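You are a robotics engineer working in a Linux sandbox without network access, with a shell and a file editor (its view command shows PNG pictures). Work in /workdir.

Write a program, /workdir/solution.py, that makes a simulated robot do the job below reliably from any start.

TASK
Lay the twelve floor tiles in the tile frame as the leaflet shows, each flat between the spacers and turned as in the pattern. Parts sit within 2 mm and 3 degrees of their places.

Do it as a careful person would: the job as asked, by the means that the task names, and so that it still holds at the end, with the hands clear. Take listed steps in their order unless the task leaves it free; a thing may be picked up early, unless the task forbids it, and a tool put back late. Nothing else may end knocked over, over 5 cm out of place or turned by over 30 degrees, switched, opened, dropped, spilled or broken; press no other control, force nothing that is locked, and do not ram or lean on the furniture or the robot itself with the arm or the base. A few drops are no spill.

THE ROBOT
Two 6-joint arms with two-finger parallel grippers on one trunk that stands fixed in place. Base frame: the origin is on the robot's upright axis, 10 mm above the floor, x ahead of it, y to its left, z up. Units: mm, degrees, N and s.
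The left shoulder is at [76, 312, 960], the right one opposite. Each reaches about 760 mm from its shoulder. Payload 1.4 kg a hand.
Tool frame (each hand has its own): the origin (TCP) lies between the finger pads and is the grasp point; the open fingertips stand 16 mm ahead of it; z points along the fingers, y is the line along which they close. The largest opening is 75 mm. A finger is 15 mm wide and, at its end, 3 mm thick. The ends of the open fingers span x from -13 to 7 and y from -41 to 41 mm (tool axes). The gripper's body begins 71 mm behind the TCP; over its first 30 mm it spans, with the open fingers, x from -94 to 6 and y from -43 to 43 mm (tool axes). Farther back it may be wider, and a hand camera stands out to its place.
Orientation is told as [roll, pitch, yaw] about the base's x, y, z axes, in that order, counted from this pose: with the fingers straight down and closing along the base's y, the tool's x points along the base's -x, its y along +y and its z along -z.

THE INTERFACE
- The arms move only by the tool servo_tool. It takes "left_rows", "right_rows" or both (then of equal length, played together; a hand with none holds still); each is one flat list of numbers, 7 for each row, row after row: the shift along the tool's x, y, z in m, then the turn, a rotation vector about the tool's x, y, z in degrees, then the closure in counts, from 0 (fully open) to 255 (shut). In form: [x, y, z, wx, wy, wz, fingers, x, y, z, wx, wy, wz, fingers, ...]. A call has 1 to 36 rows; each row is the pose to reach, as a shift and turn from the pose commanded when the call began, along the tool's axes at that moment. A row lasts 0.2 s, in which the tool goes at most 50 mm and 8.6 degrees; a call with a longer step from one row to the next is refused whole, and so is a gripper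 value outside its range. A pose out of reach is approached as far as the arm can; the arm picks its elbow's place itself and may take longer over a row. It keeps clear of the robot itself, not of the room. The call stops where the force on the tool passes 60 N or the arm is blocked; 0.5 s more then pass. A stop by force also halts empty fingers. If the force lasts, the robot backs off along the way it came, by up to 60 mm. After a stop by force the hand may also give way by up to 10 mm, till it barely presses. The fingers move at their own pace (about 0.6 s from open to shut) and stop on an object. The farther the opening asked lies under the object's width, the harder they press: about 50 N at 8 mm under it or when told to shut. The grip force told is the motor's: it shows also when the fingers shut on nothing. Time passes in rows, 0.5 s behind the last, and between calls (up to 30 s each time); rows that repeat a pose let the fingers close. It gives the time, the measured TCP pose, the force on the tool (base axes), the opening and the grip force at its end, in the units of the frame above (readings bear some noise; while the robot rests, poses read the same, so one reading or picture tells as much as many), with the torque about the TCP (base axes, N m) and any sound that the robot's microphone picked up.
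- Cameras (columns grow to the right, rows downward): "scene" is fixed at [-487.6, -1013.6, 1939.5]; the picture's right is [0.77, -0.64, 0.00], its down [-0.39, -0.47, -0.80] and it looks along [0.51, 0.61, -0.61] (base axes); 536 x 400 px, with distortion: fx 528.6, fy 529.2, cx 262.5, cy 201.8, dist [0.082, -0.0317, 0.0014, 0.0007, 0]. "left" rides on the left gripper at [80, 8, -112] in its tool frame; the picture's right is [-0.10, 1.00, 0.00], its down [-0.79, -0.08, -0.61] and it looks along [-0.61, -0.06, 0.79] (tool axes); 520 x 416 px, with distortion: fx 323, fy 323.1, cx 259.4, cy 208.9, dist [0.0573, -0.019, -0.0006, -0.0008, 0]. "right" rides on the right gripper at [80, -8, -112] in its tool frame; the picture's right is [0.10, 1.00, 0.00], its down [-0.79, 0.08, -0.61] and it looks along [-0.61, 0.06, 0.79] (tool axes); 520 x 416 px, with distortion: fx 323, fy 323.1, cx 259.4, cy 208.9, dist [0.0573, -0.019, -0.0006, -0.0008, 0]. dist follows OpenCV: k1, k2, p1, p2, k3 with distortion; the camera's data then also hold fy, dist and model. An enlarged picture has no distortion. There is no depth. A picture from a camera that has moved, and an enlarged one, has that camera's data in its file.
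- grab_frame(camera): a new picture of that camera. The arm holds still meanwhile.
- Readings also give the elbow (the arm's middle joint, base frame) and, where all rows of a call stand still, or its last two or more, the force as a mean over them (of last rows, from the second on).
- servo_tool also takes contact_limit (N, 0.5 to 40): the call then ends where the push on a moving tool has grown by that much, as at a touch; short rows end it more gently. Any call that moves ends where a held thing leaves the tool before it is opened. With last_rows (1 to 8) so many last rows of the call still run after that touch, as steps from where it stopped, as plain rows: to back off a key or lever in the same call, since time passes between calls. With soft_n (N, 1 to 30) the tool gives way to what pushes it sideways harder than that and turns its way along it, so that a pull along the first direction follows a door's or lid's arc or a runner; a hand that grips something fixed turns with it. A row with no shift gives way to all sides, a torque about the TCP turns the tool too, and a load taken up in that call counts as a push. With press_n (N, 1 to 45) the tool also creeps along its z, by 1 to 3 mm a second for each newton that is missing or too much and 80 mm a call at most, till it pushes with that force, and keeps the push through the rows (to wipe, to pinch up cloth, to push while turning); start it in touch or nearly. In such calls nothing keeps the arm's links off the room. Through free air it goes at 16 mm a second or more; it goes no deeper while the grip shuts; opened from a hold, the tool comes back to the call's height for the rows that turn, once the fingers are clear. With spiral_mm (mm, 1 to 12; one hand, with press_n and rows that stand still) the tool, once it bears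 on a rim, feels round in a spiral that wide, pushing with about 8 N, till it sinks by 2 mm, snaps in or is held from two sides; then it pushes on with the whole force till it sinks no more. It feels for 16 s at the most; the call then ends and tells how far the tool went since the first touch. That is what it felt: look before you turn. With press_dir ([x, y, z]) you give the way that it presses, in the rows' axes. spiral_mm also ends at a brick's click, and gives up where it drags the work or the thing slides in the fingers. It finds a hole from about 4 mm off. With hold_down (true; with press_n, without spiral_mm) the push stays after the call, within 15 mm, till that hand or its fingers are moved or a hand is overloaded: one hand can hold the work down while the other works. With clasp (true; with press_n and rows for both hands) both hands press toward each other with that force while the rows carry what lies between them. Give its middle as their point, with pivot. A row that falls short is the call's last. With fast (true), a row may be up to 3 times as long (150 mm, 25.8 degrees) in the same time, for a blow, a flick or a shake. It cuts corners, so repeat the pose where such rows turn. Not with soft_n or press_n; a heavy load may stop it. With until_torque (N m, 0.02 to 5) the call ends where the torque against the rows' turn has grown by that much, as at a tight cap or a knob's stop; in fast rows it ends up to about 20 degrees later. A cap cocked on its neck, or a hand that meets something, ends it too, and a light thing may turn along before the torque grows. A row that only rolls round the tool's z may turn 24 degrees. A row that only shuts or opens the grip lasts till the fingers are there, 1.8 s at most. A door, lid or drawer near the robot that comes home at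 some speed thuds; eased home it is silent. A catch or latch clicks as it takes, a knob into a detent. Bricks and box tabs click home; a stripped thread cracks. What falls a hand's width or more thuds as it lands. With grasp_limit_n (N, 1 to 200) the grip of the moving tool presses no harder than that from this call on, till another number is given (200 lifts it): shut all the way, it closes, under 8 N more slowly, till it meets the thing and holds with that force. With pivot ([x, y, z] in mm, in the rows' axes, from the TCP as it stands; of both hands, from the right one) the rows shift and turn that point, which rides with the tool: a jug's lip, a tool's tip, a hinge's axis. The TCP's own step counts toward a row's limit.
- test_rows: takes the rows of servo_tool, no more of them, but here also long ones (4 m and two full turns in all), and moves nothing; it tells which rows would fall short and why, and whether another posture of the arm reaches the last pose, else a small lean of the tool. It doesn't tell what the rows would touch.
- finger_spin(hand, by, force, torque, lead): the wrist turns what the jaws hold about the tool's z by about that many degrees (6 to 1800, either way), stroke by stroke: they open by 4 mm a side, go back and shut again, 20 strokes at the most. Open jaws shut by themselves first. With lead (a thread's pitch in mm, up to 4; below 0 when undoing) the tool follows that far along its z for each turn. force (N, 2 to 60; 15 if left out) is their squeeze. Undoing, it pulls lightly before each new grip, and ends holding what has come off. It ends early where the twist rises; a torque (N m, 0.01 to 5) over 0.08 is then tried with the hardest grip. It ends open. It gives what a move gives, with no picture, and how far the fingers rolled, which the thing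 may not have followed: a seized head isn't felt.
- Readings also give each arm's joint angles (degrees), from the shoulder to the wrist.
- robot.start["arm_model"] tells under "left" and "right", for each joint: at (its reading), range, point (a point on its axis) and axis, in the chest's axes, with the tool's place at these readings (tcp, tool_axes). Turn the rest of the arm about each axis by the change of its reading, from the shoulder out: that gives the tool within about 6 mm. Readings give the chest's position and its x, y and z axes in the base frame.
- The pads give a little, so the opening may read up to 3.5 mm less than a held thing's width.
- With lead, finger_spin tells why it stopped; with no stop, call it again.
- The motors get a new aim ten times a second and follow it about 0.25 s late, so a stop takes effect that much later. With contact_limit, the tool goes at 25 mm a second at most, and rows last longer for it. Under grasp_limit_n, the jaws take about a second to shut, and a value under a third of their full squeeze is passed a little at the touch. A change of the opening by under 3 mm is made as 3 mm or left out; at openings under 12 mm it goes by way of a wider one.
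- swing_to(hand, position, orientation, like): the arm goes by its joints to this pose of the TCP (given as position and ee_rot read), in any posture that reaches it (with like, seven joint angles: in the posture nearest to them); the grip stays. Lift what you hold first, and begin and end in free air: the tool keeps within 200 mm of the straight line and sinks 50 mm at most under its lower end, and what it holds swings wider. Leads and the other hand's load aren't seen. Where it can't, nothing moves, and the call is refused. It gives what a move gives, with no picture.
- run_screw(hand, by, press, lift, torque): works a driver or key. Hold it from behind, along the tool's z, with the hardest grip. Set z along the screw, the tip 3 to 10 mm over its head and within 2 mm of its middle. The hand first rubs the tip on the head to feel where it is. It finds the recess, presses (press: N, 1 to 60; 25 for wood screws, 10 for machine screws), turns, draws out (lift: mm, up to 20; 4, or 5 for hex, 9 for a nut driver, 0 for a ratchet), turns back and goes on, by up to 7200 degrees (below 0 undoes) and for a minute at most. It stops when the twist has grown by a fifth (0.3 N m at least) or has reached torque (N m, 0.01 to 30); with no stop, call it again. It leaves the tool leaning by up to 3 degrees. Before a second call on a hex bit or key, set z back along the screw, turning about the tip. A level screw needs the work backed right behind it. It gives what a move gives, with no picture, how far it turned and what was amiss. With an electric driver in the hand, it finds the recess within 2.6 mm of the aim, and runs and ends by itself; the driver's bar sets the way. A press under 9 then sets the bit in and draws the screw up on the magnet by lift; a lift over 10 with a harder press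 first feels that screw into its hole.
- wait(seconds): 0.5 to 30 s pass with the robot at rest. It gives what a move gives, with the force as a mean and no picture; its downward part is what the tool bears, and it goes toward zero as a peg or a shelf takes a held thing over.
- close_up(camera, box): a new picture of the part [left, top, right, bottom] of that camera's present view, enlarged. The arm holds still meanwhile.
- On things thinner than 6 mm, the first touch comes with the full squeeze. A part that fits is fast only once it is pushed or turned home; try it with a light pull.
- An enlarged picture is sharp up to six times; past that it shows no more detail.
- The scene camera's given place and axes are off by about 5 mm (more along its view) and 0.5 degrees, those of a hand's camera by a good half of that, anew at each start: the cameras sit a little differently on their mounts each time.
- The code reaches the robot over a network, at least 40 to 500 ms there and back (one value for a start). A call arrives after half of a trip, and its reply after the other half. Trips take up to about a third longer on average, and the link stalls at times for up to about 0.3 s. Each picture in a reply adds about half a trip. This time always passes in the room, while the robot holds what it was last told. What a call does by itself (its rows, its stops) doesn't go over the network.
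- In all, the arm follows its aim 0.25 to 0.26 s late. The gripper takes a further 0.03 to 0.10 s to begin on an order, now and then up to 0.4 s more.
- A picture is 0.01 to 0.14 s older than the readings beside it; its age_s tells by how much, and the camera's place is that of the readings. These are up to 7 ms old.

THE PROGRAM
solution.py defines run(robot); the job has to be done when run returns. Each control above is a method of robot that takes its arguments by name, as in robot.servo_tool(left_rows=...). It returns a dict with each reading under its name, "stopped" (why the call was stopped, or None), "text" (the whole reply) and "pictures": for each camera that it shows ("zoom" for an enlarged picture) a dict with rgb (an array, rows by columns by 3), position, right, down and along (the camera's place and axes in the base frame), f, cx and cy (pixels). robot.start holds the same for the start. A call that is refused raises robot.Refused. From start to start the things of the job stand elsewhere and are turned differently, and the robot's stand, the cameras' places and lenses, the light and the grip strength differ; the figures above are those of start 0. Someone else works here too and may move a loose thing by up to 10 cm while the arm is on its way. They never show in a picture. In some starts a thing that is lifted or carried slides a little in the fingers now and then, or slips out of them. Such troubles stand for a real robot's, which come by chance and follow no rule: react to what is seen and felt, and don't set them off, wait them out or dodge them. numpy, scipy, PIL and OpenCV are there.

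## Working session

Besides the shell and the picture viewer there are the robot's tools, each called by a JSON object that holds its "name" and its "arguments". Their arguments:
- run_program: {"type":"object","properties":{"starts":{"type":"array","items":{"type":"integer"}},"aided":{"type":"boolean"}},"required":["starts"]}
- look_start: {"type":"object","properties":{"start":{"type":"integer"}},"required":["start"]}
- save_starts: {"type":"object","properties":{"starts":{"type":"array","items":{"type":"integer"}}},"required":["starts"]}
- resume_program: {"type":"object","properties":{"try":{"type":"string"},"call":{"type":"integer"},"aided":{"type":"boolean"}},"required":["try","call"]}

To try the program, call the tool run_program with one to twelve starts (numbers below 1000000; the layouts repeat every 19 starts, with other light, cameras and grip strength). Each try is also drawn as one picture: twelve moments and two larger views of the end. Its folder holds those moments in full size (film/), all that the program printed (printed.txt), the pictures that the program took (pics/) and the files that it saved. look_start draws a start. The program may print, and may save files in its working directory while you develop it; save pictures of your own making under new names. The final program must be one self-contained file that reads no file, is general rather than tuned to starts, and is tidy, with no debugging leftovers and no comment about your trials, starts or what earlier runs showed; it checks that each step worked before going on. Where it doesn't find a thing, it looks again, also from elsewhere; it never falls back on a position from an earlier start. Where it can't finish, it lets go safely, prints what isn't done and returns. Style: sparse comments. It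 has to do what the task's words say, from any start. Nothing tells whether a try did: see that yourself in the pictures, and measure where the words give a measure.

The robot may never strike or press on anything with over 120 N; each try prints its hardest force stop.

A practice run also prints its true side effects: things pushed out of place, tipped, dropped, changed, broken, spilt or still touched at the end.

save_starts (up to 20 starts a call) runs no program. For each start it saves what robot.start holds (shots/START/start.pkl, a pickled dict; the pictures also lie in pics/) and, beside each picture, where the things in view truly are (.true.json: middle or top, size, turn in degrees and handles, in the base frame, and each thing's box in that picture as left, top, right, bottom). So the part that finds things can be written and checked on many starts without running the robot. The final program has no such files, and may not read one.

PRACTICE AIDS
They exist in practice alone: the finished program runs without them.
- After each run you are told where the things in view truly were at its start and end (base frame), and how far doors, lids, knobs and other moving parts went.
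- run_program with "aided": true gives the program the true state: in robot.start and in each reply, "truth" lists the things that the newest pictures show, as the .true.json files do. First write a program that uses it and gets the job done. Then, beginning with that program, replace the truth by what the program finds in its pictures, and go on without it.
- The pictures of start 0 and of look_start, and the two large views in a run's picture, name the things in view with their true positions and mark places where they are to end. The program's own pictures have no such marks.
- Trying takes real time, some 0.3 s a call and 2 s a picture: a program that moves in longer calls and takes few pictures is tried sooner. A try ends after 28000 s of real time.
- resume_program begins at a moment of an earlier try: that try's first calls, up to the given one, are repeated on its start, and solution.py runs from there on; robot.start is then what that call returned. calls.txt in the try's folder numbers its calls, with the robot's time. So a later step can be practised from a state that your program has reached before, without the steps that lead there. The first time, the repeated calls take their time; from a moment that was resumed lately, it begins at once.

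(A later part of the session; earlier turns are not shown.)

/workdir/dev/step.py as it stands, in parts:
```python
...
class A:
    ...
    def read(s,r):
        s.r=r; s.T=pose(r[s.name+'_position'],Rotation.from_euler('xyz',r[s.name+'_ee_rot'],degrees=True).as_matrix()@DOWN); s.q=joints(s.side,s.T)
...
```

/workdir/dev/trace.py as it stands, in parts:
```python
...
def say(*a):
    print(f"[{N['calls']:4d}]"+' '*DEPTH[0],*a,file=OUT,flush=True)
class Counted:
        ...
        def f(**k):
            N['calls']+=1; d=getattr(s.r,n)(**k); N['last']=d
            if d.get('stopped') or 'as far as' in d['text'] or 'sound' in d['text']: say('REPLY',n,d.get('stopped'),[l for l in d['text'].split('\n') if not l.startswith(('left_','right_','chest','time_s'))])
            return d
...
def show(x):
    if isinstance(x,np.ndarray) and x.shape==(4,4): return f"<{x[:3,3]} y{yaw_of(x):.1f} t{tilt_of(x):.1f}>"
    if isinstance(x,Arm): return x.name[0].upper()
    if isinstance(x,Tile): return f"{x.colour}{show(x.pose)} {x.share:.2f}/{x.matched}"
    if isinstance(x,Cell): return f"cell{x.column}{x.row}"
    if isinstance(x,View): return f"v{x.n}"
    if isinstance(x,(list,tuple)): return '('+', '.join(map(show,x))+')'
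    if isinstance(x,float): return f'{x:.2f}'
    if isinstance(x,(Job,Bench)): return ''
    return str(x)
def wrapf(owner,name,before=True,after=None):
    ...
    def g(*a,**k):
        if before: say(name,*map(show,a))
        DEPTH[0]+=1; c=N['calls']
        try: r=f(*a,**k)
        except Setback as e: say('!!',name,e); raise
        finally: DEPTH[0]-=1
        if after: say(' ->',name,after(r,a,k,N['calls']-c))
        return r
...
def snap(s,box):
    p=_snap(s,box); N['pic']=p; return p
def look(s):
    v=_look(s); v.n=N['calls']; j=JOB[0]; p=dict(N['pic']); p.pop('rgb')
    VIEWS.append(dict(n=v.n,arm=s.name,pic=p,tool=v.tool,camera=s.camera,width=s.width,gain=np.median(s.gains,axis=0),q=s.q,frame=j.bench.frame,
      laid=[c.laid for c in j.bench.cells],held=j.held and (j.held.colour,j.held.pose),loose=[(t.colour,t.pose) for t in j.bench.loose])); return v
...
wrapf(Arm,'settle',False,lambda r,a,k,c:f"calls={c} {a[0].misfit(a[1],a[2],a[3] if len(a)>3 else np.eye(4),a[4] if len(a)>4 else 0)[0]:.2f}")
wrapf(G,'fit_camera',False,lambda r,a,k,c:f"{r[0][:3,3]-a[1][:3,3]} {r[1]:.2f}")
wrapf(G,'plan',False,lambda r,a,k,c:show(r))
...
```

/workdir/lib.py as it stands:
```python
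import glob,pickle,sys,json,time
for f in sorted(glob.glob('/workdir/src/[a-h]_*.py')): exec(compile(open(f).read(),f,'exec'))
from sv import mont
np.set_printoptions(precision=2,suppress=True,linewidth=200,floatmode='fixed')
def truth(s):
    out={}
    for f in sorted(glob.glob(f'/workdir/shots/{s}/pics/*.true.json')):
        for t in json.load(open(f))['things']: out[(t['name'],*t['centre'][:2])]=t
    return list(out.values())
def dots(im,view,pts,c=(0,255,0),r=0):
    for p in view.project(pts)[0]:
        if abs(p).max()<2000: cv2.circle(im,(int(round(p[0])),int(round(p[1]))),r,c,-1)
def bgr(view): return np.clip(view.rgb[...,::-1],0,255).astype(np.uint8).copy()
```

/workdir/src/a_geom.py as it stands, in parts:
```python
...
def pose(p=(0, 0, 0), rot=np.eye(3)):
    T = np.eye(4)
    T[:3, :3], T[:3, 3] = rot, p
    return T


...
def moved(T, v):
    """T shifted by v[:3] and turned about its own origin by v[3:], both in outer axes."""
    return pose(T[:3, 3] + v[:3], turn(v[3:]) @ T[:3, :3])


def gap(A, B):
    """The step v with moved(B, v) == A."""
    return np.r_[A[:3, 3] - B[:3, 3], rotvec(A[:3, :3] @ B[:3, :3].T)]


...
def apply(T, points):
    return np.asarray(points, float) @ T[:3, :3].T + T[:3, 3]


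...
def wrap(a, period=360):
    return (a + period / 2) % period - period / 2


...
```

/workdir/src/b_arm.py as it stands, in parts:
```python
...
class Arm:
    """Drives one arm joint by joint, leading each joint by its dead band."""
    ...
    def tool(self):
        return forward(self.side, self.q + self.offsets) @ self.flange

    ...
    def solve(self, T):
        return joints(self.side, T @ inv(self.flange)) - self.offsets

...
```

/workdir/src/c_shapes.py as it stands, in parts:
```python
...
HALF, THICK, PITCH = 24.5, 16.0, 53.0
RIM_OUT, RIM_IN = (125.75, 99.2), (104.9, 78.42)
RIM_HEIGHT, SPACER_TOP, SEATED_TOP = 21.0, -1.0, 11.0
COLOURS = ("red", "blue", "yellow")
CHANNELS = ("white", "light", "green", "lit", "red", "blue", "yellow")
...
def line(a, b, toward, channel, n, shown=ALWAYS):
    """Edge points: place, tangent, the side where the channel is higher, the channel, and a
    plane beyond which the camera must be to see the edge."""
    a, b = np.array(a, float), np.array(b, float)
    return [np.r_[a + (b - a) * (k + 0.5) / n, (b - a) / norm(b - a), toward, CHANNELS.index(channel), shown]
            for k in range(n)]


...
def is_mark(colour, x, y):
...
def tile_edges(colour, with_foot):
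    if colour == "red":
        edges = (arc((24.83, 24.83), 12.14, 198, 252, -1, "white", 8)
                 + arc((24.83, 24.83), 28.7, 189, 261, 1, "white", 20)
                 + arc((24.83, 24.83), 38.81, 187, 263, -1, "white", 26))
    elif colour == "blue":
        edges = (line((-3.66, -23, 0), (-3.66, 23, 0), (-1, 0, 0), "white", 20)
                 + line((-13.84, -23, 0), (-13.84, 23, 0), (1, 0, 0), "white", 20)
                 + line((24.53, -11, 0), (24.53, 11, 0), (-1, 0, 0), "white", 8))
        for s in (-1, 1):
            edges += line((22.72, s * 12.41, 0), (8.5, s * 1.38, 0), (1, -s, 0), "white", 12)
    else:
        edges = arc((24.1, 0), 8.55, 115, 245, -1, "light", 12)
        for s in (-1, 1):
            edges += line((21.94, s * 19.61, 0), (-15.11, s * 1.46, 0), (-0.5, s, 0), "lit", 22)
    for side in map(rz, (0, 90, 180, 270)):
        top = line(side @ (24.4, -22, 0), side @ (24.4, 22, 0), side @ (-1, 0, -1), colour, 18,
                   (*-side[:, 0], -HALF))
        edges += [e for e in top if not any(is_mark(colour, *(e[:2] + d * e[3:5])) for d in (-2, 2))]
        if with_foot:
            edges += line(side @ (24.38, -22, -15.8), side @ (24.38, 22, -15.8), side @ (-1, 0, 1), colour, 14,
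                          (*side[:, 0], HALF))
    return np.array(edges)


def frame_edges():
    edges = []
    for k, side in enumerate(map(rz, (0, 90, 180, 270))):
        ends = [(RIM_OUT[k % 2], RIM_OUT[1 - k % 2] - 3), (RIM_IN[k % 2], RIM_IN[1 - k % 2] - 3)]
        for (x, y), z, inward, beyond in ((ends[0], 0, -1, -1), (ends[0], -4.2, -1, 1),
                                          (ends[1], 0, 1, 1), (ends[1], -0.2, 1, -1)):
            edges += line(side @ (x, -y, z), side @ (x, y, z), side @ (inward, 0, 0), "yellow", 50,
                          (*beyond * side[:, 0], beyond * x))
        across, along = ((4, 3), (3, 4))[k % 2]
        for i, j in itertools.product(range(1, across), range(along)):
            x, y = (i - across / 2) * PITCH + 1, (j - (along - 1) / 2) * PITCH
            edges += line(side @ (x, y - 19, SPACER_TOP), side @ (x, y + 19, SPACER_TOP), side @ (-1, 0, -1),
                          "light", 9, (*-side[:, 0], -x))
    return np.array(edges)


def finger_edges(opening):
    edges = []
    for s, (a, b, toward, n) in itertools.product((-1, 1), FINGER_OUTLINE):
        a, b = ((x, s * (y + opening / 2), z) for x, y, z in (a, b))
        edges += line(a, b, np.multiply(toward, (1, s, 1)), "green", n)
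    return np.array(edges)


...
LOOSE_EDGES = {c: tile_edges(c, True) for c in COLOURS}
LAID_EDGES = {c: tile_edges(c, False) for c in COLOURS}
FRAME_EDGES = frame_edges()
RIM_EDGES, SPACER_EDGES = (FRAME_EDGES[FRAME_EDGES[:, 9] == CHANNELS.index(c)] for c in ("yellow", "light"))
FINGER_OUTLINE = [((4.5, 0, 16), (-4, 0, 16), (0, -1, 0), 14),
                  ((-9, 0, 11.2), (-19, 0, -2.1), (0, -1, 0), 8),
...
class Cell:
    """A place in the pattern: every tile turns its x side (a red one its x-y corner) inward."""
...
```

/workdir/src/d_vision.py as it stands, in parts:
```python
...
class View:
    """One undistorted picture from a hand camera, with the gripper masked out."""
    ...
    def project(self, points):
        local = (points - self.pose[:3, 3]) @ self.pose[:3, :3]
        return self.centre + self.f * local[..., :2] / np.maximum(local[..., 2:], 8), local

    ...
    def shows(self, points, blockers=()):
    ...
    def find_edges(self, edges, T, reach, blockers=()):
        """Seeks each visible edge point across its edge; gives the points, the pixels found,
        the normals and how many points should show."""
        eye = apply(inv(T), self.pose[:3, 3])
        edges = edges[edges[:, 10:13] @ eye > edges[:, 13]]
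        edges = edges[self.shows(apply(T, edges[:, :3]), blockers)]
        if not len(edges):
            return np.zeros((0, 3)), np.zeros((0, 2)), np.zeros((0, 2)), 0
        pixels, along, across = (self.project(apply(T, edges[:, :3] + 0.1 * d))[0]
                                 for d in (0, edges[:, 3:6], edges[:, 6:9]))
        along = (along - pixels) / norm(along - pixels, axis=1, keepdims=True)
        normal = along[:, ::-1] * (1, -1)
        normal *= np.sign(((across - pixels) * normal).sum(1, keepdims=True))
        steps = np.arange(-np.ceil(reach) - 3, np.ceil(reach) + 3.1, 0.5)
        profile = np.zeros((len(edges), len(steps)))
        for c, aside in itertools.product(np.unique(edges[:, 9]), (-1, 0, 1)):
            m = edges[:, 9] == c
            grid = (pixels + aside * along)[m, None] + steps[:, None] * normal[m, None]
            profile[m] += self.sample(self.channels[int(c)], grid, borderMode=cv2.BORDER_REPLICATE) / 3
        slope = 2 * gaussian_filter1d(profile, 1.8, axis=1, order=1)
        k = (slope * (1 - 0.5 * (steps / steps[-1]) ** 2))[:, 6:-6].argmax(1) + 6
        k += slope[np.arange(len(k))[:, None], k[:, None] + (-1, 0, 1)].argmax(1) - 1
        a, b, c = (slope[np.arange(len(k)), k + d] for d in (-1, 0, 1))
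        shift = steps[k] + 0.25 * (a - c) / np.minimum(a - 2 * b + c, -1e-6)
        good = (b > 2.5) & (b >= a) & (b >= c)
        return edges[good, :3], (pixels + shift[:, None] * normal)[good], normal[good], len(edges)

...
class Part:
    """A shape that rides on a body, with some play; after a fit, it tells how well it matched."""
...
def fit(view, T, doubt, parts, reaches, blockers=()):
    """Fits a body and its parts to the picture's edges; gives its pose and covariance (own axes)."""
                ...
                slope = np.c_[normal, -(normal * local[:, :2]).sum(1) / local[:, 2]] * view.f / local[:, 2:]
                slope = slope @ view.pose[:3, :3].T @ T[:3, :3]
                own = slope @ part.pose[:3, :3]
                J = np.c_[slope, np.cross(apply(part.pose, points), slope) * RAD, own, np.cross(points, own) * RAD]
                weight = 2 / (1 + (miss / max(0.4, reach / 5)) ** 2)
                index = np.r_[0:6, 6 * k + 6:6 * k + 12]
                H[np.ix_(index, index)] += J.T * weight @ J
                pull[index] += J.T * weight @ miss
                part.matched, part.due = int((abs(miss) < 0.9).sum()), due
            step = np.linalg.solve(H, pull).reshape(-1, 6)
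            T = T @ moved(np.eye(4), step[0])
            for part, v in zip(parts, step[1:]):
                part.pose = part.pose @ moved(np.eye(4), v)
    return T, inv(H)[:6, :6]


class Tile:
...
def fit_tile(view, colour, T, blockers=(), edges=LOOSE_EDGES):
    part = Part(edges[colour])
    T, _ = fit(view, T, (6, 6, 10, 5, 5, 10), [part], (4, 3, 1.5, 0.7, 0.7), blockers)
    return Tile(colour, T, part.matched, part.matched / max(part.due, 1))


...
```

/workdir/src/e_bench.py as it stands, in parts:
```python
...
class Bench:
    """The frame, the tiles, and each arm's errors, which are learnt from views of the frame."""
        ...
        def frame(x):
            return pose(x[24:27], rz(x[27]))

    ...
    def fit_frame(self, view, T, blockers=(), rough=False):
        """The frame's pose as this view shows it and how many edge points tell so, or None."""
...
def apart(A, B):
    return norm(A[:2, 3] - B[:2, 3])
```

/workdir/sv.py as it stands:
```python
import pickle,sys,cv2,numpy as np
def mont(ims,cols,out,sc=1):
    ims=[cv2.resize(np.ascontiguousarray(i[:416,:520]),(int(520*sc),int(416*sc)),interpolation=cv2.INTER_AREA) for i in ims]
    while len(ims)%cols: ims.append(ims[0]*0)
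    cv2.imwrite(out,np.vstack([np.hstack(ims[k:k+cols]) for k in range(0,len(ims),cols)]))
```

```bash
cd /workdir; cut -c1-200 runs/011_start9/trace.txt | head -64; ls runs/011_start9/pics | tail -30 | tr '\n' ' '
```

```text
[  12]  -> fit_camera [4.39 0.19 3.32] 0.92
[  22]  -> fit_camera [-6.90 -1.57  2.34] 0.89
[  22] find_frame 
[  27]   -> catch_frame (<[491.89  50.65 767.41] y84.9 t1.7>, <[496.00  52.00 760.00] y84.0 t0.0>)
[  32]  -> catch_frame (<[485.82  39.96 759.13] y84.0 t1.9>, <[480.75  34.94 764.79] y84.0 t0.0>)
[  32] learn right False [-3.75  2.84  2.25  1.66 -0.92  0.89]
[  34]  -> catch_frame (<[489.59  54.25 763.59] y85.8 t0.4>, <[487.54  51.50 764.16] y84.0 t0.0>)
[  34] learn right False [-3.24 -2.71  0.49 -0.01 -0.43 -0.07]
[  37]  -> catch_frame (<[490.47  54.64 767.09] y86.5 t0.3>, <[492.59  53.27 764.50] y87.0 t0.0>)
[  37] learn right False [-1.09 -1.31 -2.02  0.00  0.33 -0.04]
[  39]  -> catch_frame (<[489.88  54.61 764.23] y86.7 t0.2>, <[489.31  54.47 764.54] y87.0 t0.0>)
[  44]  -> catch_frame (<[489.17  52.71 765.47] y86.9 t0.1>, <[489.30  54.55 764.46] y87.0 t0.0>)
[  46]  -> catch_frame (<[486.08  54.60 764.98] y86.6 t0.5>, <[485.01  54.47 764.74] y87.0 t0.0>)
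[  46] learn left False [ 4.22 -1.18 -0.02  0.28  0.41  0.29]
[  49]  -> catch_frame (None, <[488.33  54.91 764.54] y87.0 t0.0>)
[  51]  -> catch_frame (<[487.40  53.83 764.10] y86.8 t0.4>, <[484.33  54.91 764.54] y87.0 t0.0>)
[  51] survey 
[  53]   -> sight_tiles 5 found, 5 loose
[  55]   -> sight_tiles 6 found, 6 loose
[  57]   -> sight_tiles 4 found, 6 loose
[  59]   -> sight_tiles 4 found, 6 loose
[  63]   -> sight_tiles 6 found, 12 loose
[  63] find_spot 
[  68] fill  cell30
[  68]   -> plan (red<[530.06 332.47 766.68] y-96.6 t0.9> 0.97/104, (L, 2, 16), None)
[  68]  pick  red<[530.06 332.47 766.68] y-96.6 t0.9> 0.97/104 (L, 2, 16)
[  71]    -> sight_tiles 5 found, 12 loose
[  77]    -> settle calls=4 0.89
[  79]    -> settle calls=1 0.81
[  82]   -> pick True w=48.1 f=49.8 calls=14
[  82]  lay  L cell30
[  85]    -> sight_cell off [ 0.97  1.33 31.07 -0.15 -0.75  0.17] tips -4.5
[  92]    -> settle calls=6 0.74
[  94]     -> sight_cell off [ 1.09  1.09  8.60 -0.25 -0.35  0.01] tips -4.7
[  96]     -> settle calls=2 0.75
[  97]     -> sight_cell off [-1.13  0.61  7.97 -0.37  0.22 -0.17] tips -4.8
[  99]     -> settle calls=2 0.71
[ 100]     -> sight_cell off [-1.80  1.12  7.98 -0.30  0.38  0.39] tips -4.7
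[ 104]     -> sight_cell off [ 0.14  0.86  2.66  1.15  3.73 -1.34] tips -5.1
[ 104]    -> insert False calls=11
[ 107]    -> sight_cell off [ 1.70 -0.56 19.58 -0.22 -0.41 -0.32] tips -4.6
[ 109]    -> settle calls=1 0.55
[ 111]     -> sight_cell off [-0.37 -0.34  9.18 -0.31  0.01  0.20] tips -4.7
[ 113]     -> settle calls=2 0.49
[ 114]     -> sight_cell off [-1.62  0.36  8.01 -0.04  0.26  0.12] tips -4.7
[ 118]     -> sight_cell off [-0.17  0.20  2.26  1.23  4.30 -1.52] tips -5.0
[ 118]    -> insert False calls=8
[ 121]    -> sight_cell off [ 2.90 -0.43 18.07 -0.14 -0.45 -0.11] tips -4.6
[ 122]    -> settle calls=0 0.51
[ 124]     -> sight_cell off [-0.16  0.42 10.29 -0.06 -0.08 -0.01] tips -4.7
[ 134]     -> settle calls=10 0.81
[ 135]     -> sight_cell off [-1.56  0.08  7.77 -0.14  0.26 -0.12] tips -4.7
[ 139]     -> sight_cell off [ 0.15 -0.19  2.76  1.26  3.56 -1.50] tips -5.0
[ 139]    -> insert False calls=16
[ 142]    -> sight_cell off [ 1.95 -0.51 19.10 -0.15 -0.19 -0.06] tips -4.6
[ 143]    -> settle calls=0 0.38
[ 145]     -> sight_cell off [-0.26  0.50 13.66  0.00  0.12 -0.06] tips -4.7
[ 150]     -> settle calls=5 0.47
[ 151]     -> sight_cell off [-2.10 -0.43  8.74 -0.34  0.36  0.08] tips -4.7
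[ 152]     -> settle calls=1 0.41
[ 153]     -> sight_cell off [-1.95  0.25  8.69 -0.16  0.33  0.06] tips -4.7
[ 157]     -> sight_cell off [-0.35  0.07  2.04  1.40  4.43 -1.79] tips -5.2
[ 157]    -> insert False calls=13
[ 159]   !! lay the tile does not go into its cell
128_zoom.json 128_zoom.png 132_zoom.json 132_zoom.png 135_zoom.json 135_zoom.png 140_zoom.json 140_zoom.png 143_zoom.json 143_zoom.png 148_zoom.json 148_zoom.png 151_zoom.json 151_zoom.png 154_zoom.json 154_zoom.png 167_zoom.json 167_zoom.png 171_zoom.json 171_zoom.png 175_zoom.json 175_zoom.png 178_zoom.json 178_zoom.png 185_zoom.json 185_zoom.png 187_zoom.json 187_zoom.png 191_zoom.json 191_zoom.png 
```

```bash
cd /workdir; python3 - <<'EOF'
s=open('dev/trace.py').read()
s=s.replace("N['pic']=p; return p","N['pic']=p; N['snaps']=N.get('snaps',0)+1; return p").replace("VIEWS.append(dict(n=v.n,","VIEWS.append(dict(n=v.n,idx=N['snaps']-1,")
open('dev/trace.py','w').write(s)
EOF
cat >> lib.py <<'EOF'
class Run:
    def __init__(s,d):
        s.d=d if d.startswith('runs') else 'runs/'+d; L=pickle.load(open(s.d+'/log.pkl','rb')); s.V={v['n']:v for v in L['views']}; s.obs=L['obs']
        s.files=sorted(glob.glob(s.d+'/pics/*_zoom.png'),key=lambda f:int(f.split('/')[-1].split('_')[0]))
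        for i,v in enumerate(L['views']): v.setdefault('idx',i+6)
    def view(s,n):
        e=s.V[n]; p=dict(e['pic'],rgb=cv2.imread(s.files[e['idx']])[...,::-1])
        v=View(p,e['tool'],e['camera'],e['width'],e['gain']); b=Bench.__new__(Bench); b.cells=[Cell(c,r) for r in range(3) for c in range(4)]
        for c,l in zip(b.cells,e['laid']): c.laid=l
        b.frame=e['frame']; b.loose=[Tile(c,T) for c,T in e['loose']]
        return v,b,e
def overlay(v,items,sc=2,box=None):
    im=cv2.resize(bgr(v),None,fx=sc,fy=sc,interpolation=cv2.INTER_CUBIC)
    for edges,T,bl in items:
        P,px,n,due=v.find_edges(edges,T,2,bl); eye=apply(inv(T),v.pose[:3,3]); E=edges[edges[:,10:13]@eye>edges[:,13]]
        if len(E):
            E=E[v.shows(apply(T,E[:,:3]),bl)]
            for p in v.project(apply(T,E[:,:3]))[0]: cv2.circle(im,tuple(int(round(x)) for x in (p+.5)*sc-.5),1,(255,0,255),-1)
        at=v.project(apply(T,P))[0]; m=((px-at)*n).sum(1)
        for p in at[abs(m)<.9]: cv2.circle(im,tuple(int(round(x)) for x in (p+.5)*sc-.5),1,(0,255,0),-1)
    return im if box is None else im[box[1]*sc:box[3]*sc,box[0]*sc:box[2]*sc]
def grid(ims,cols,out='v/tmp.png'):
    ims=list(ims)
    while len(ims)%cols: ims.append(ims[0]*0)
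    cv2.imwrite(out,np.vstack([np.hstack(ims[k:k+cols]) for k in range(0,len(ims),cols)]))
EOF
cat > ov.py <<'EOF'
from lib import *
R=Run(sys.argv[1]); ims=[]
for n in map(int,sys.argv[2:]):
    v,b,e=R.view(n); items=[]; bl=[]
    if e['held']:
        t=fit_tile(v,e['held'][0],v.tool@e['held'][1]); items.append((LOOSE_EDGES[t.colour],t.pose,[])); bl=[t.pose]
        print(n,'held',gap(inv(v.tool@e['held'][1])@t.pose,np.eye(4)),round(t.share,2),t.matched)
    T,m=b.fit_frame(v,b.frame,bl); print(n,'frame',None if T is None else gap(b.frame@inv(T)@v.tool,v.tool),m)
    if T is None: T=b.frame
    laid=[T@c.laid for c in b.laid()]
    items.append((FRAME_EDGES,T,bl+laid))
    for c in b.laid(): items.append((LAID_EDGES[c.colour],T@c.laid,bl))
    ims.append(overlay(v,items,2,(40,0,480,330)))
grid(ims,min(2,len(ims)))
EOF
python3 ov.py 011_start9 100 104
```

```text
100 held [-0.06 -0.03 -0.08 -0.09  0.09  0.09] 1.0 91
100 frame [-0.37 -0.88  0.24  0.00  0.32 -0.04] 69
104 held [-0.30  0.32  0.19  1.67  4.01 -1.72] 0.9 82
104 frame [0.27 0.57 0.55 0.00 0.13 0.12] 65
```

View /workdir/v/tmp.png

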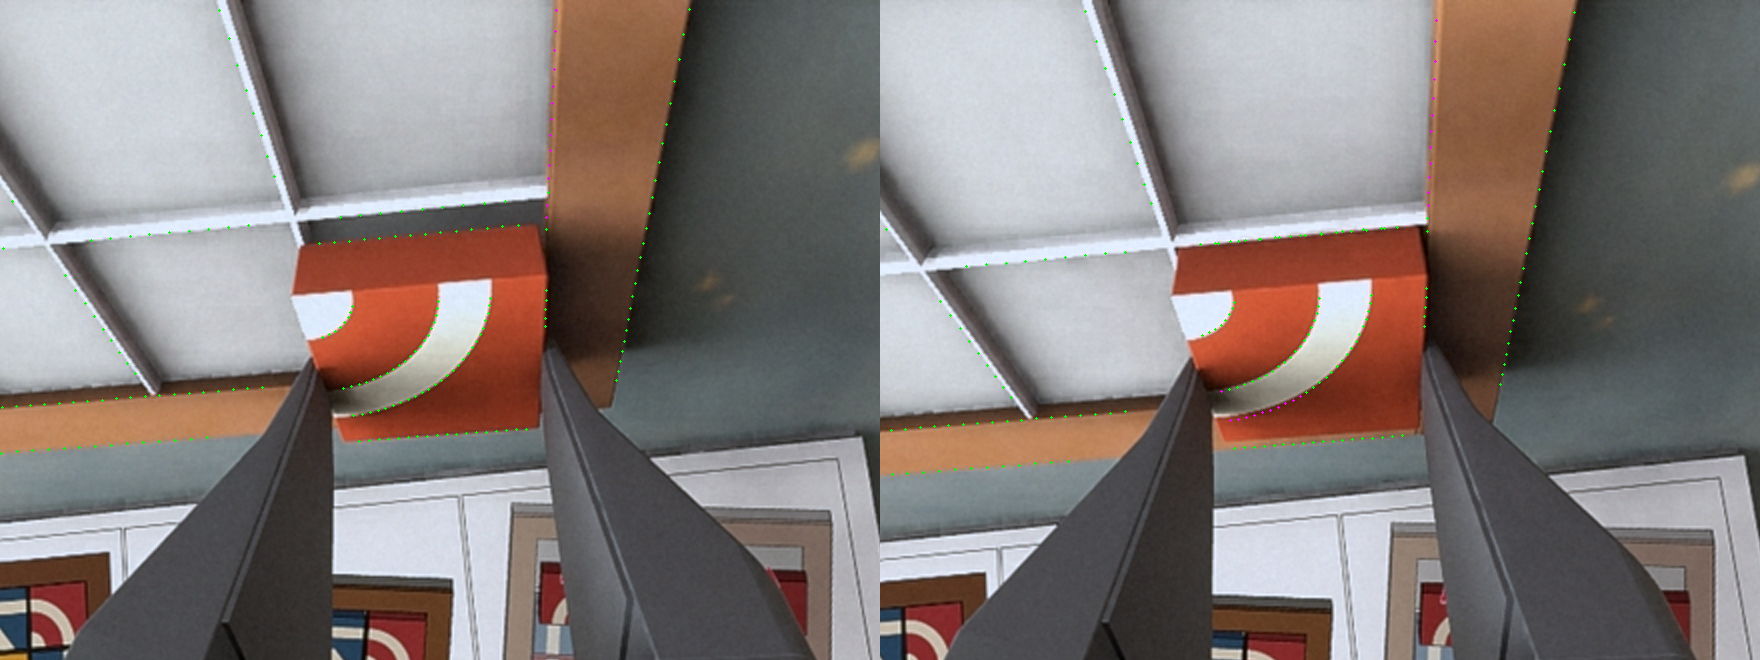

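```bash
cd /workdir; python3 - <<'EOF'
s=open('src/c_shapes.py').read()
i=s.index('def frame_edges'); j=s.index('def finger_edges')
s=s[:i]+'''def frame_edges():
    rim, spacers = [], []
    for k, side in enumerate(map(rz, (0, 90, 180, 270))):
        for size, z, toward, channel, beyond in ((RIM_OUT, 0, -1, "yellow", -1), (RIM_OUT, -4.2, -1, "yellow", 1),
                                                 (RIM_IN, 0, 1, "yellow", 1), (RIM_IN, BED, -1, "white", -1)):
            x, y = size[k % 2], size[1 - k % 2] - 3
            rim += line(side @ (x, -y, z), side @ (x, y, z), side @ (toward, 0, 0), channel, 50,
                        (*beyond * side[:, 0], beyond * x))
        across, along = ((4, 3), (3, 4))[k % 2]
        for i, j in itertools.product(range(1, across), range(along)):
            x, y = (i - across / 2) * PITCH + 1, (j - (along - 1) / 2) * PITCH
            spacers += line(side @ (x, y - 19, SPACER_TOP), side @ (x, y + 19, SPACER_TOP), side @ (-1, 0, -1),
                            "light", 9, (*-side[:, 0], -x))
    return np.array(rim), np.array(spacers)


'''+s[j:]
s=s.replace('''FRAME_EDGES = frame_edges()
RIM_EDGES, SPACER_EDGES = (FRAME_EDGES[FRAME_EDGES[:, 9] == CHANNELS.index(c)] for c in ("yellow", "light"))
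''','''RIM_EDGES, SPACER_EDGES = frame_edges()
''')
s=s.replace("RIM_HEIGHT, SPACER_TOP, SEATED_TOP = 21.0, -1.0, 11.0","RIM_HEIGHT, BED, SPACER_TOP, SEATED_TOP = 21.0, -5.0, -1.0, 11.0")
s=s.replace('''                 + line((-13.84, -23, 0), (-13.84, 23, 0), (1, 0, 0), "white", 20)
                 + line((24.53, -11, 0), (24.53, 11, 0), (-1, 0, 0), "white", 8))''','''                 + line((-13.84, -23, 0), (-13.84, 23, 0), (1, 0, 0), "white", 20))''')
s=s.replace('''        if with_foot:
''','''        ends = line(side @ (24.53, -24, 0), side @ (24.53, 24, 0), side @ (-1, 0, 0), "white", 32, (*side[:, 0], 32))
        if colour != "yellow":
            edges += [e for e in ends if all(is_mark(colour, *(e[:2] + d * e[3:5])) for d in (-1.5, 1.5))]
        if with_foot:
''')
open('src/c_shapes.py','w').write(s)
s=open('src/d_vision.py').read()
s=s.replace('''        k = (slope * (1 - 0.5 * (steps / steps[-1]) ** 2))[:, 6:-6].argmax(1) + 6
        k += slope[np.arange(len(k))[:, None], k[:, None] + (-1, 0, 1)].argmax(1) - 1
''','''        peak = (slope >= np.roll(slope, 1, 1)) & (slope >= np.roll(slope, -1, 1))
        k = (slope * peak / (1 + (2 * steps / reach) ** 2))[:, 6:-6].argmax(1) + 6
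''')
s=s.replace('''                part.matched, part.due = int((abs(miss) < 0.9).sum()), due
''','''                part.matched, part.due = (1 / (1 + (miss / 0.8) ** 4)).sum(), due
''')
s=s.replace('''    part = Part(edges[colour])
    T, _ = fit(view, T, (6, 6, 10, 5, 5, 10), [part], (4, 3, 1.5, 0.7, 0.7), blockers)
    return Tile(colour, T, part.matched, part.matched / max(part.due, 1))''','''    fits = []
    for reaches in ((0.9, 0.7, 0.7), (4, 3, 1.5, 0.7, 0.7), (7, 5, 4, 3, 1.5, 0.7, 0.7)):
        part = Part(edges[colour])
        found, _ = fit(view, T, (6, 6, 10, 5, 5, 10), [part], reaches, blockers)
        fits.append(Tile(colour, found, part.matched, part.matched / max(part.due, 1)))
        if fits[-1].share > 0.92:
            break
    return max(fits, key=lambda tile: tile.share)''')
open('src/d_vision.py','w').write(s)
s=open('dev/trace.py').read()
s=s.replace("{x.share:.2f}/{x.matched}","{x.share:.2f}/{x.matched:.0f}")
s=s.replace("wrapf(G,'fit_camera'","""_sink=Arm.sink
def sink(s,d):
    b=s.tool; _sink(s,d); say('sink',round(d,1),gap(s.tool,b))
Arm.sink=sink
wrapf(G,'fit_camera'""")
open('dev/trace.py','w').write(s)
EOF
echo "FRAME_EDGES=np.vstack([RIM_EDGES,SPACER_EDGES])" >> lib.py
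cat > cb.py <<'EOF'
# calibrate frame edge groups: mean residual in mm along horizontal normal and vertical, per group
from lib import *
from scipy.optimize import least_squares
obs=[]
for d in sys.argv[1:]:
    R=Run(d); last=None
    for n,e in R.V.items():
        if e['frame'] is None or apart(e['tool'],e['frame'])>200: continue
        if last is not None and norm(gap(last,e['tool']))<12: continue
        last=e['tool']; v,b,e=R.view(n); bl=[v.tool@e['held'][1]] if e['held'] else []
        if len(b.laid())>4: continue
        T,m=b.fit_frame(v,b.frame,bl)
        if T is None: continue
        bl+=[T@c.laid for c in b.laid()]
        P,px,nn,_=v.find_edges(FRAME_EDGES,T,3,bl); obs.append((v,T,P,px,nn))
names=['oa','ob','ia','ib','zob','bed','spw','spz','ibo']
def dP(P):
    D=np.zeros((len(names),len(P),3)); x,y,z=abs(P[:,0]),abs(P[:,1]),P[:,2]; sx,sy=np.sign(P[:,0]),np.sign(P[:,1]); c=np.isclose
    sp=c(z,SPACER_TOP)
    D[0,:,0]=c(x,RIM_OUT[0])*sx; D[1,:,1]=c(y,RIM_OUT[1])*sy; D[2,:,0]=c(x,RIM_IN[0])*sx*(z==0); D[3,:,1]=c(y,RIM_IN[1])*sy*(z==0)
    D[4,:,2]=(c(x,RIM_OUT[0])|c(y,RIM_OUT[1]))&(z<0); D[5,:,2]=c(z,BED); D[7,:,2]=sp
    wx,wy=wrap(P[:,0],53),wrap(P[:,1]-26.5,53); D[6,:,0]=sp*(abs(wx)<2)*np.sign(wx); D[6,:,1]=sp*(abs(wy)<2)*np.sign(wy)
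    D[8,:,0]=c(x,RIM_IN[0])*sx*(z<0); D[8,:,1]=c(y,RIM_IN[1])*sy*(z<0)
    return D
K=len(names); Ds=[dP(o[2]) for o in obs]; g=np.zeros(K); Ts=[o[1] for o in obs]
for it in range(6):
    A=np.eye(K)*1e-2; bb=np.zeros(K); keep=[]; res=[]
    for (v,_,P,px,n),T,D in zip(obs,Ts,Ds):
        f=lambda g,x:((v.project(apply(T@moved(np.eye(4),x),P+np.tensordot(g,D,1)))[0]-px)*n).sum(1)
        r=f(g,np.zeros(6)); Jg=np.array([f(g+d,np.zeros(6))-r for d in np.eye(K)*.01]).T*100; Jx=np.array([f(g,d)-r for d in np.eye(6)*.01]).T*100
        w=1/(1+(r/.4)**2); Hx=inv(Jx.T*w@Jx+np.eye(6)*1e-3); B=Jx.T*w@Jg; bx=Jx.T*w@r
        A+=Jg.T*w@Jg-B.T@Hx@B; bb+=Jg.T*w@r-B.T@Hx@bx; keep.append((Hx,B,bx)); res.append(r)
    dg=-np.linalg.solve(A,bb); g+=dg; Ts=[T@moved(np.eye(4),-Hx@(bx+B@dg)) for T,(Hx,B,bx) in zip(Ts,keep)]
print(len(obs),dict(zip(names,g.round(2).tolist())),np.median(abs(np.concatenate(res))))
r=np.concatenate(res); D=np.concatenate(Ds,1)
print({n:float(np.median(abs(r[abs(D[k]).sum(1)>0])).round(2)) for k,n in enumerate(names)})
EOF
python3 cb.py 011_start9; python3 ov.py 011_start9 104 118 139 157
```

```text
9 {'oa': 0.0, 'ob': -0.07, 'ia': -0.13, 'ib': -0.1, 'zob': 0.13, 'bed': -0.13, 'spw': 0.13, 'spz': -0.05, 'ibo': -0.03} 0.0986830537986417
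{'oa': 0.07, 'ob': 0.08, 'ia': 0.09, 'ib': 0.09, 'zob': 0.1, 'bed': 0.12, 'spw': 0.13, 'spz': 0.13, 'ibo': 0.12}
104 held [-1.44 -0.06 -1.41 -0.41  1.64  0.04] 0.95 96.5337577770407
104 frame [0.24 0.49 0.59 0.07 0.05 0.13] 83.10697748744931
118 held [-1.82 -0.11 -1.83 -0.35  1.71  0.09] 0.95 97.83763269399084
118 frame [0.05 0.17 0.17 0.09 0.02 0.07] 84.46723788543346
139 held [-0.95 -0.09 -0.97 -0.47  1.47  0.15] 0.91 92.67382559910075
139 frame [ 0.24 -0.51  0.53  0.07 -0.03 -0.04] 78.95210513422988
157 held [-1.96 -0.13 -1.99 -0.38  1.78  0.19] 0.94 96.84635469149491
157 frame [ 0.32  0.17  0.30  0.02  0.01 -0.02] 84.82477131277926
```

```bash
cd /workdir && ls && wc -l src/* dev/* && cat src/a_geom.py src/b_arm.py
```

```text
an1.py
build.py
c1.pkl
c1.py
c2.py
c3.py
c4.py
calib.py
cb.py
dev
e1.py
explib.py
f1.py
kin.py
kin0.py
lib.py
m.py
mont.py
ov.py
pics
reach.py
runs
shots
solution.py
src
start0
sv.py
t1.py
t2.py
t3.py
v
  113 src/a_geom.py
  183 src/b_arm.py
  129 src/c_shapes.py
  218 src/d_vision.py
  105 src/e_bench.py
   49 src/f_plan.py
  287 src/g_job.py
   12 src/t_kin.py
    8 dev/common.py
   17 dev/prec.py
   10 dev/ripple.py
   35 dev/step.py
   14 dev/survey.py
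   79 dev/trace.py
 1259 total
"""Lays twelve floor tiles in their frame, row by row, guided by the hand cameras."""
import itertools

import cv2
import numpy as np
from numpy.linalg import inv, norm
from scipy.ndimage import gaussian_filter1d
from scipy.spatial.transform import Rotation

RAD = np.pi / 180


# ---------------------------------------------------------------- poses

def rx(a):
    c, s = np.cos(a * RAD), np.sin(a * RAD)
    return np.array([[1, 0, 0], [0, c, -s], [0, s, c]])


def ry(a):
    c, s = np.cos(a * RAD), np.sin(a * RAD)
    return np.array([[c, 0, s], [0, 1, 0], [-s, 0, c]])


def rz(a):
    c, s = np.cos(a * RAD), np.sin(a * RAD)
    return np.array([[c, -s, 0], [s, c, 0], [0, 0, 1]])


def pose(p=(0, 0, 0), rot=np.eye(3)):
    T = np.eye(4)
    T[:3, :3], T[:3, 3] = rot, p
    return T


def rotvec(rot):
    return Rotation.from_matrix(rot).as_rotvec(degrees=True)


def turn(v):
    return Rotation.from_rotvec(v, degrees=True).as_matrix()


def moved(T, v):
    """T shifted by v[:3] and turned about its own origin by v[3:], both in outer axes."""
    return pose(T[:3, 3] + v[:3], turn(v[3:]) @ T[:3, :3])


def gap(A, B):
    """The step v with moved(B, v) == A."""
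    return np.r_[A[:3, 3] - B[:3, 3], rotvec(A[:3, :3] @ B[:3, :3].T)]


def raised(T, dz):
    return pose(T[:3, 3] + (0, 0, dz), T[:3, :3])


def apply(T, points):
    return np.asarray(points, float) @ T[:3, :3].T + T[:3, 3]


def yaw_of(T):
    return np.arctan2(T[1, 0] - T[0, 1], T[0, 0] + T[1, 1]) / RAD


def tilt_of(T):
    return np.arccos(np.clip(T[2, 2], -1, 1)) / RAD


def wrap(a, period=360):
    return (a + period / 2) % period - period / 2


# ---------------------------------------------------------------- the arms

DOWN = np.diag([-1.0, 1, -1])
SIDES = {"left": 1, "right": -1}
UPPER, FORE, FORE_BEND, WRIST = 264.0, 252.24, 13.76, 74.0
WRIST_TO_TCP = np.array([44.0, 0, 166.3])


def facing(yaw, lean=0.0):
    return rz(yaw) @ ry(-lean) @ DOWN


def forward(side, q):
    lean = 180 - q[1] - q[2] - q[3]
    angles = np.array([q[1], q[1] + q[2] - FORE_BEND, 180 - lean]) * RAD
    links = np.array([UPPER, FORE, WRIST])
    rot = rz(q[0]) @ ry(-lean) @ rx(q[4]) @ rz(q[5]) @ DOWN
    wrist = rz(q[0]) @ (20 + links @ np.sin(angles), 0, links @ np.cos(angles))
    return pose(wrist + (60, 300 * side, 960) + rot @ WRIST_TO_TCP, rot)


def joints(side, T):
    """Joint angles for a tool pose; the elbow angle is least where the arm is stretched."""
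    w = T[:3, 3] - T[:3, :3] @ WRIST_TO_TCP - (60, 300 * side, 960)
    az = np.arctan2(w[1], w[0]) / RAD
    rot = rz(-az) @ T[:3, :3] @ DOWN
    lean = np.arctan2(-rot[0, 2], rot[2, 2]) / RAD
    r = np.hypot(w[0], w[1]) - 20 - WRIST * np.sin(lean * RAD)
    z = w[2] + WRIST * np.cos(lean * RAD)
    bend = np.arccos(np.clip((r * r + z * z - UPPER ** 2 - FORE ** 2) / (2 * UPPER * FORE), -1, 1))
    shoulder = (np.arctan2(r, z) - np.arctan2(FORE * np.sin(bend), UPPER + FORE * np.cos(bend))) / RAD
    elbow = bend / RAD + FORE_BEND
    return np.array([az, shoulder, elbow, 180 - lean - shoulder - elbow,
                     np.arcsin(-rot[1, 2]) / RAD, np.arctan2(rot[1, 0], rot[1, 1]) / RAD])


def jacobian(side, q, point=np.eye(4)):
    T = forward(side, q) @ point
    return np.array([gap(forward(side, q + d) @ point, T) for d in np.eye(6) * 0.01]).T * 100

LOWEST = np.array([-100.0, -35, 38, -88, -88, -118])
HIGHEST = np.array([100.0, 95, 160, 88, 88, 118])
DEAD_BAND = np.array([[-0.35, -1.6, -1.1, -0.7, -0.6, -0.5], [0.4, 1.3, 0.7, 0.7, 0.6, 0.5]])
STICK = np.array([0.25, 0.25, 0.35, 0.4, 0.35, 0.4])
SCATTER = np.array([0.05, 0.08, 0.16, 0.09, 0.06, 0.08])
JOINT_SETS = [list(c) for n in range(1, 7) for c in itertools.combinations(range(6), n)]
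FULL_OPENING = 75.0


class Setback(Exception):
    """A step went wrong; the work goes on after a fresh look."""


class Arm:
    """Drives one arm joint by joint, leading each joint by its dead band."""

    def __init__(self, robot, name):
        self.robot, self.name, self.side = robot, name, SIDES[name]
        self.offsets, self.flange = np.zeros(6), np.eye(4)
        self.gains, self.parked = [], False
        self.lead = DEAD_BAND.copy()
        self.closure = 0
        self.take(robot.start)
        self.aim = self.q
        self.mount = inv(self.reading) @ camera_pose(robot.start["pictures"][name])
        self.camera = self.mount
        self.synchronise()

    def take(self, reply):
        self.reply = reply
        rot = Rotation.from_euler("xyz", reply[self.name + "_ee_rot"], degrees=True).as_matrix()
        self.reading = pose(reply[self.name + "_position"], rot @ DOWN)
        self.q = joints(self.side, self.reading)
        self.width = reply[self.name + "_width"]

    @property
    def tool(self):
        return forward(self.side, self.q + self.offsets) @ self.flange

    @property
    def holding(self):
        return self.closure == 255 and 2 * HALF - 6 < self.width < 2 * HALF + 3

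    def solve(self, T):
        return joints(self.side, T @ inv(self.flange)) - self.offsets

    def margin(self, T):
        q = self.solve(T)
        return np.minimum(q - LOWEST, HIGHEST - q).min()

    def synchronise(self):
        """Makes the commanded pose known, by commanding the pose that is read."""
        self.aim = self.q
        try:
            self.take(self.robot.swing_to(
                hand=self.name, position=list(self.reply[self.name + "_position"]),
                orientation=list(self.reply[self.name + "_ee_rot"]),
                like=list(self.reply[self.name + "_joint angles"])))
        except self.robot.Refused:
            pass

    def play(self, path):
        for first in range(0, len(path), 22):
            part, base, rows = path[first:first + 22], inv(forward(self.side, self.aim)), []
            for q in part:
                step = base @ forward(self.side, q)
                rows += [*(step[:3, 3] / 1000), *rotvec(step[:3, :3]), self.closure]
            try:
                reply = self.robot.servo_tool(**{self.name + "_rows": [float(v) for v in rows]})
            except self.robot.Refused as refusal:
                raise Setback(f"{self.name} arm: {refusal}")
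            self.take(reply)
            self.aim = part[-1]
            if reply["stopped"] or "as far as the arm can" in reply["text"] or abs(self.aim - self.q).max() > 8:
                self.synchronise()
                raise Setback(f"{self.name} arm stopped: {reply['stopped'] or 'out of reach'}")

    def lead_for(self, way):
        return np.select([way < 0, way > 0], self.lead, self.lead.mean(0))

    def finish(self, path, goal, way):
        """Plays the path, lets the joints rest in mid band, and learns from those that were led."""
        self.play(path + [goal + self.lead.mean(0)])
        for j in np.flatnonzero(way):
            self.lead[int(way[j] > 0), j] += 0.4 * np.clip(goal[j] - self.q[j], -0.5, 0.5)
        self.lead = np.clip(self.lead, DEAD_BAND - 1, DEAD_BAND + 1)

    def go(self, *stations, pace=25):
        """Straight runs of the TCP through the stations; the wrist turns by way of its joints."""
        start, line = self.q, [self.q]
        self.parked = False
        for T in stations:
            here, goal = line[-1], np.clip(self.solve(T), LOWEST, HIGHEST)
            a, b = (forward(self.side, q)[:3, 3] for q in (here, goal))
            n = int(max(norm(b - a) / pace, norm((goal - here)[[0, 5]], 1) / 5,
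                        norm(gap(*(forward(self.side, q) for q in (here, goal)))[3:]) / 5)) + 2
            for s in np.arange(1, n + 1) / n:
                s -= 0.08 * np.sin(2 * np.pi * s)
                rot = forward(self.side, here + s * (goal - here))[:3, :3]
                line.append(np.clip(joints(self.side, pose(a + s * (b - a), rot)), LOWEST, HIGHEST))
        steps = np.diff(line, axis=0)
        way, path = np.zeros(6), []
        for q, step in zip(line[1:], steps):
            way = np.where(abs(step) > 0.02, np.sign(step), way)
            if not path:
                path.append(start + 0.8 * self.lead_for(way) + 0.2 * self.lead.mean(0))
            path.append(q + self.lead_for(way))
        self.finish(path + path[-1:] * 3, line[-1], way * (steps[-4:].sum(0) * way > 0.5))

    def shift(self, change):
        """Turns the joints by small angles; a step too small to break free takes a run-up."""
        way, start = np.sign(change), self.q
        short = (way != 0) & (abs(change) < STICK)
        path = []
        if short.any():
            path = [start - short * way * STICK + self.lead_for(-way * short)] * 2
            start = start - short * way * STICK
        goal = self.q + change
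        path += [start + s * (goal - start) + self.lead_for(way) for s in (0, 0.5, 1, 1, 1, 1)]
        self.finish(path, goal, way)

    def misfit(self, target, limits, point, slide=0):
        """The error of a point of the tool and its Jacobian, both in units of the limits.

        With slide, the sideways error counts where the shoulder alone would lower the point to
        that many mm below the target.
        """
        J = jacobian(self.side, self.q + self.offsets, self.flange @ point)
        error, weigh = gap(target, self.tool @ point), np.eye(6)
        if slide:
            weigh[:2, 2] = -J[:2, 1] / J[2, 1]
            error[:2] -= weigh[:2, 2] * slide
        error = weigh @ error / limits
        worst = max(norm(error[:2]), abs(error[2]), norm(error[3:5]), abs(error[5]))
        return worst, error, weigh @ J / np.c_[limits]

    def settle(self, target, limits, point=np.eye(4), slide=0, tries=10):
        """Corrects again and again, each time by those joints that promise the least error."""
        for attempt in range(tries):
            worst, error, J = self.misfit(target, limits, point, slide)
            if worst < 1 + 0.03 * attempt:
                return
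            options = []
            for chosen in JOINT_SETS:
                change = np.zeros(6)
                change[chosen] = np.linalg.lstsq(J[:, chosen], error, rcond=None)[0]
                left = norm(error - J @ change) ** 2 + norm(J[:, chosen] * SCATTER[chosen]) ** 2
                options.append((left, tuple(change)))
            self.shift(np.clip(min(options)[1], -3, 3))

    def sink(self, depth):
        """Lowers (or lifts) the tool by the shoulder alone, which keeps it on a known arc."""
        rate = jacobian(self.side, self.q + self.offsets)[2, 1]
        goal = self.q - np.eye(6)[1] * depth / rate
        lead = self.lead_for(np.sign(goal - self.q))
        path = [self.q + s * (goal - self.q) + lead for s in (0, 0.25, 0.5, 0.75, 1, 1, 1)]
        self.finish(path, goal, np.zeros(6))

    def grip(self, opening):
        self.closure = int(round(np.clip(3.4 * (FULL_OPENING - opening), 0, 255)))
        self.play([self.q + self.lead.mean(0)] * 5)

    def snap(self, box):
        return self.robot.close_up(camera=self.name, box=list(box))["pictures"]["zoom"]

    def look(self):
        picture = self.snap(WIDE)
        self.gains.append(white_balance(picture))
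        return View(picture, self.tool, self.camera, self.width, np.median(self.gains, axis=0))

    def viewpoint(self, point, distance, swing=0, leans=(0, 10, 20, 30, 40)):
        """A pose within reach that shows the point clear of the fingers, or None."""
        bearing = np.arctan2(point[1] - 300 * self.side, point[0] - 60) / RAD
        for lean in leans:
            rot = facing(bearing + swing, lean)
            T = pose(point - rot @ (distance * ry(-24)[:, 2] + self.camera[:3, 3]), rot)
            if self.margin(T) > 3 and T[0, 3] > 230 and T[2, 3] > point[2] + 70:
                return T


def camera_pose(picture):
    u, _, v = np.linalg.svd(np.array([picture["right"], picture["down"], picture["along"]]).T)
    return pose(picture["position"], u @ v)
```

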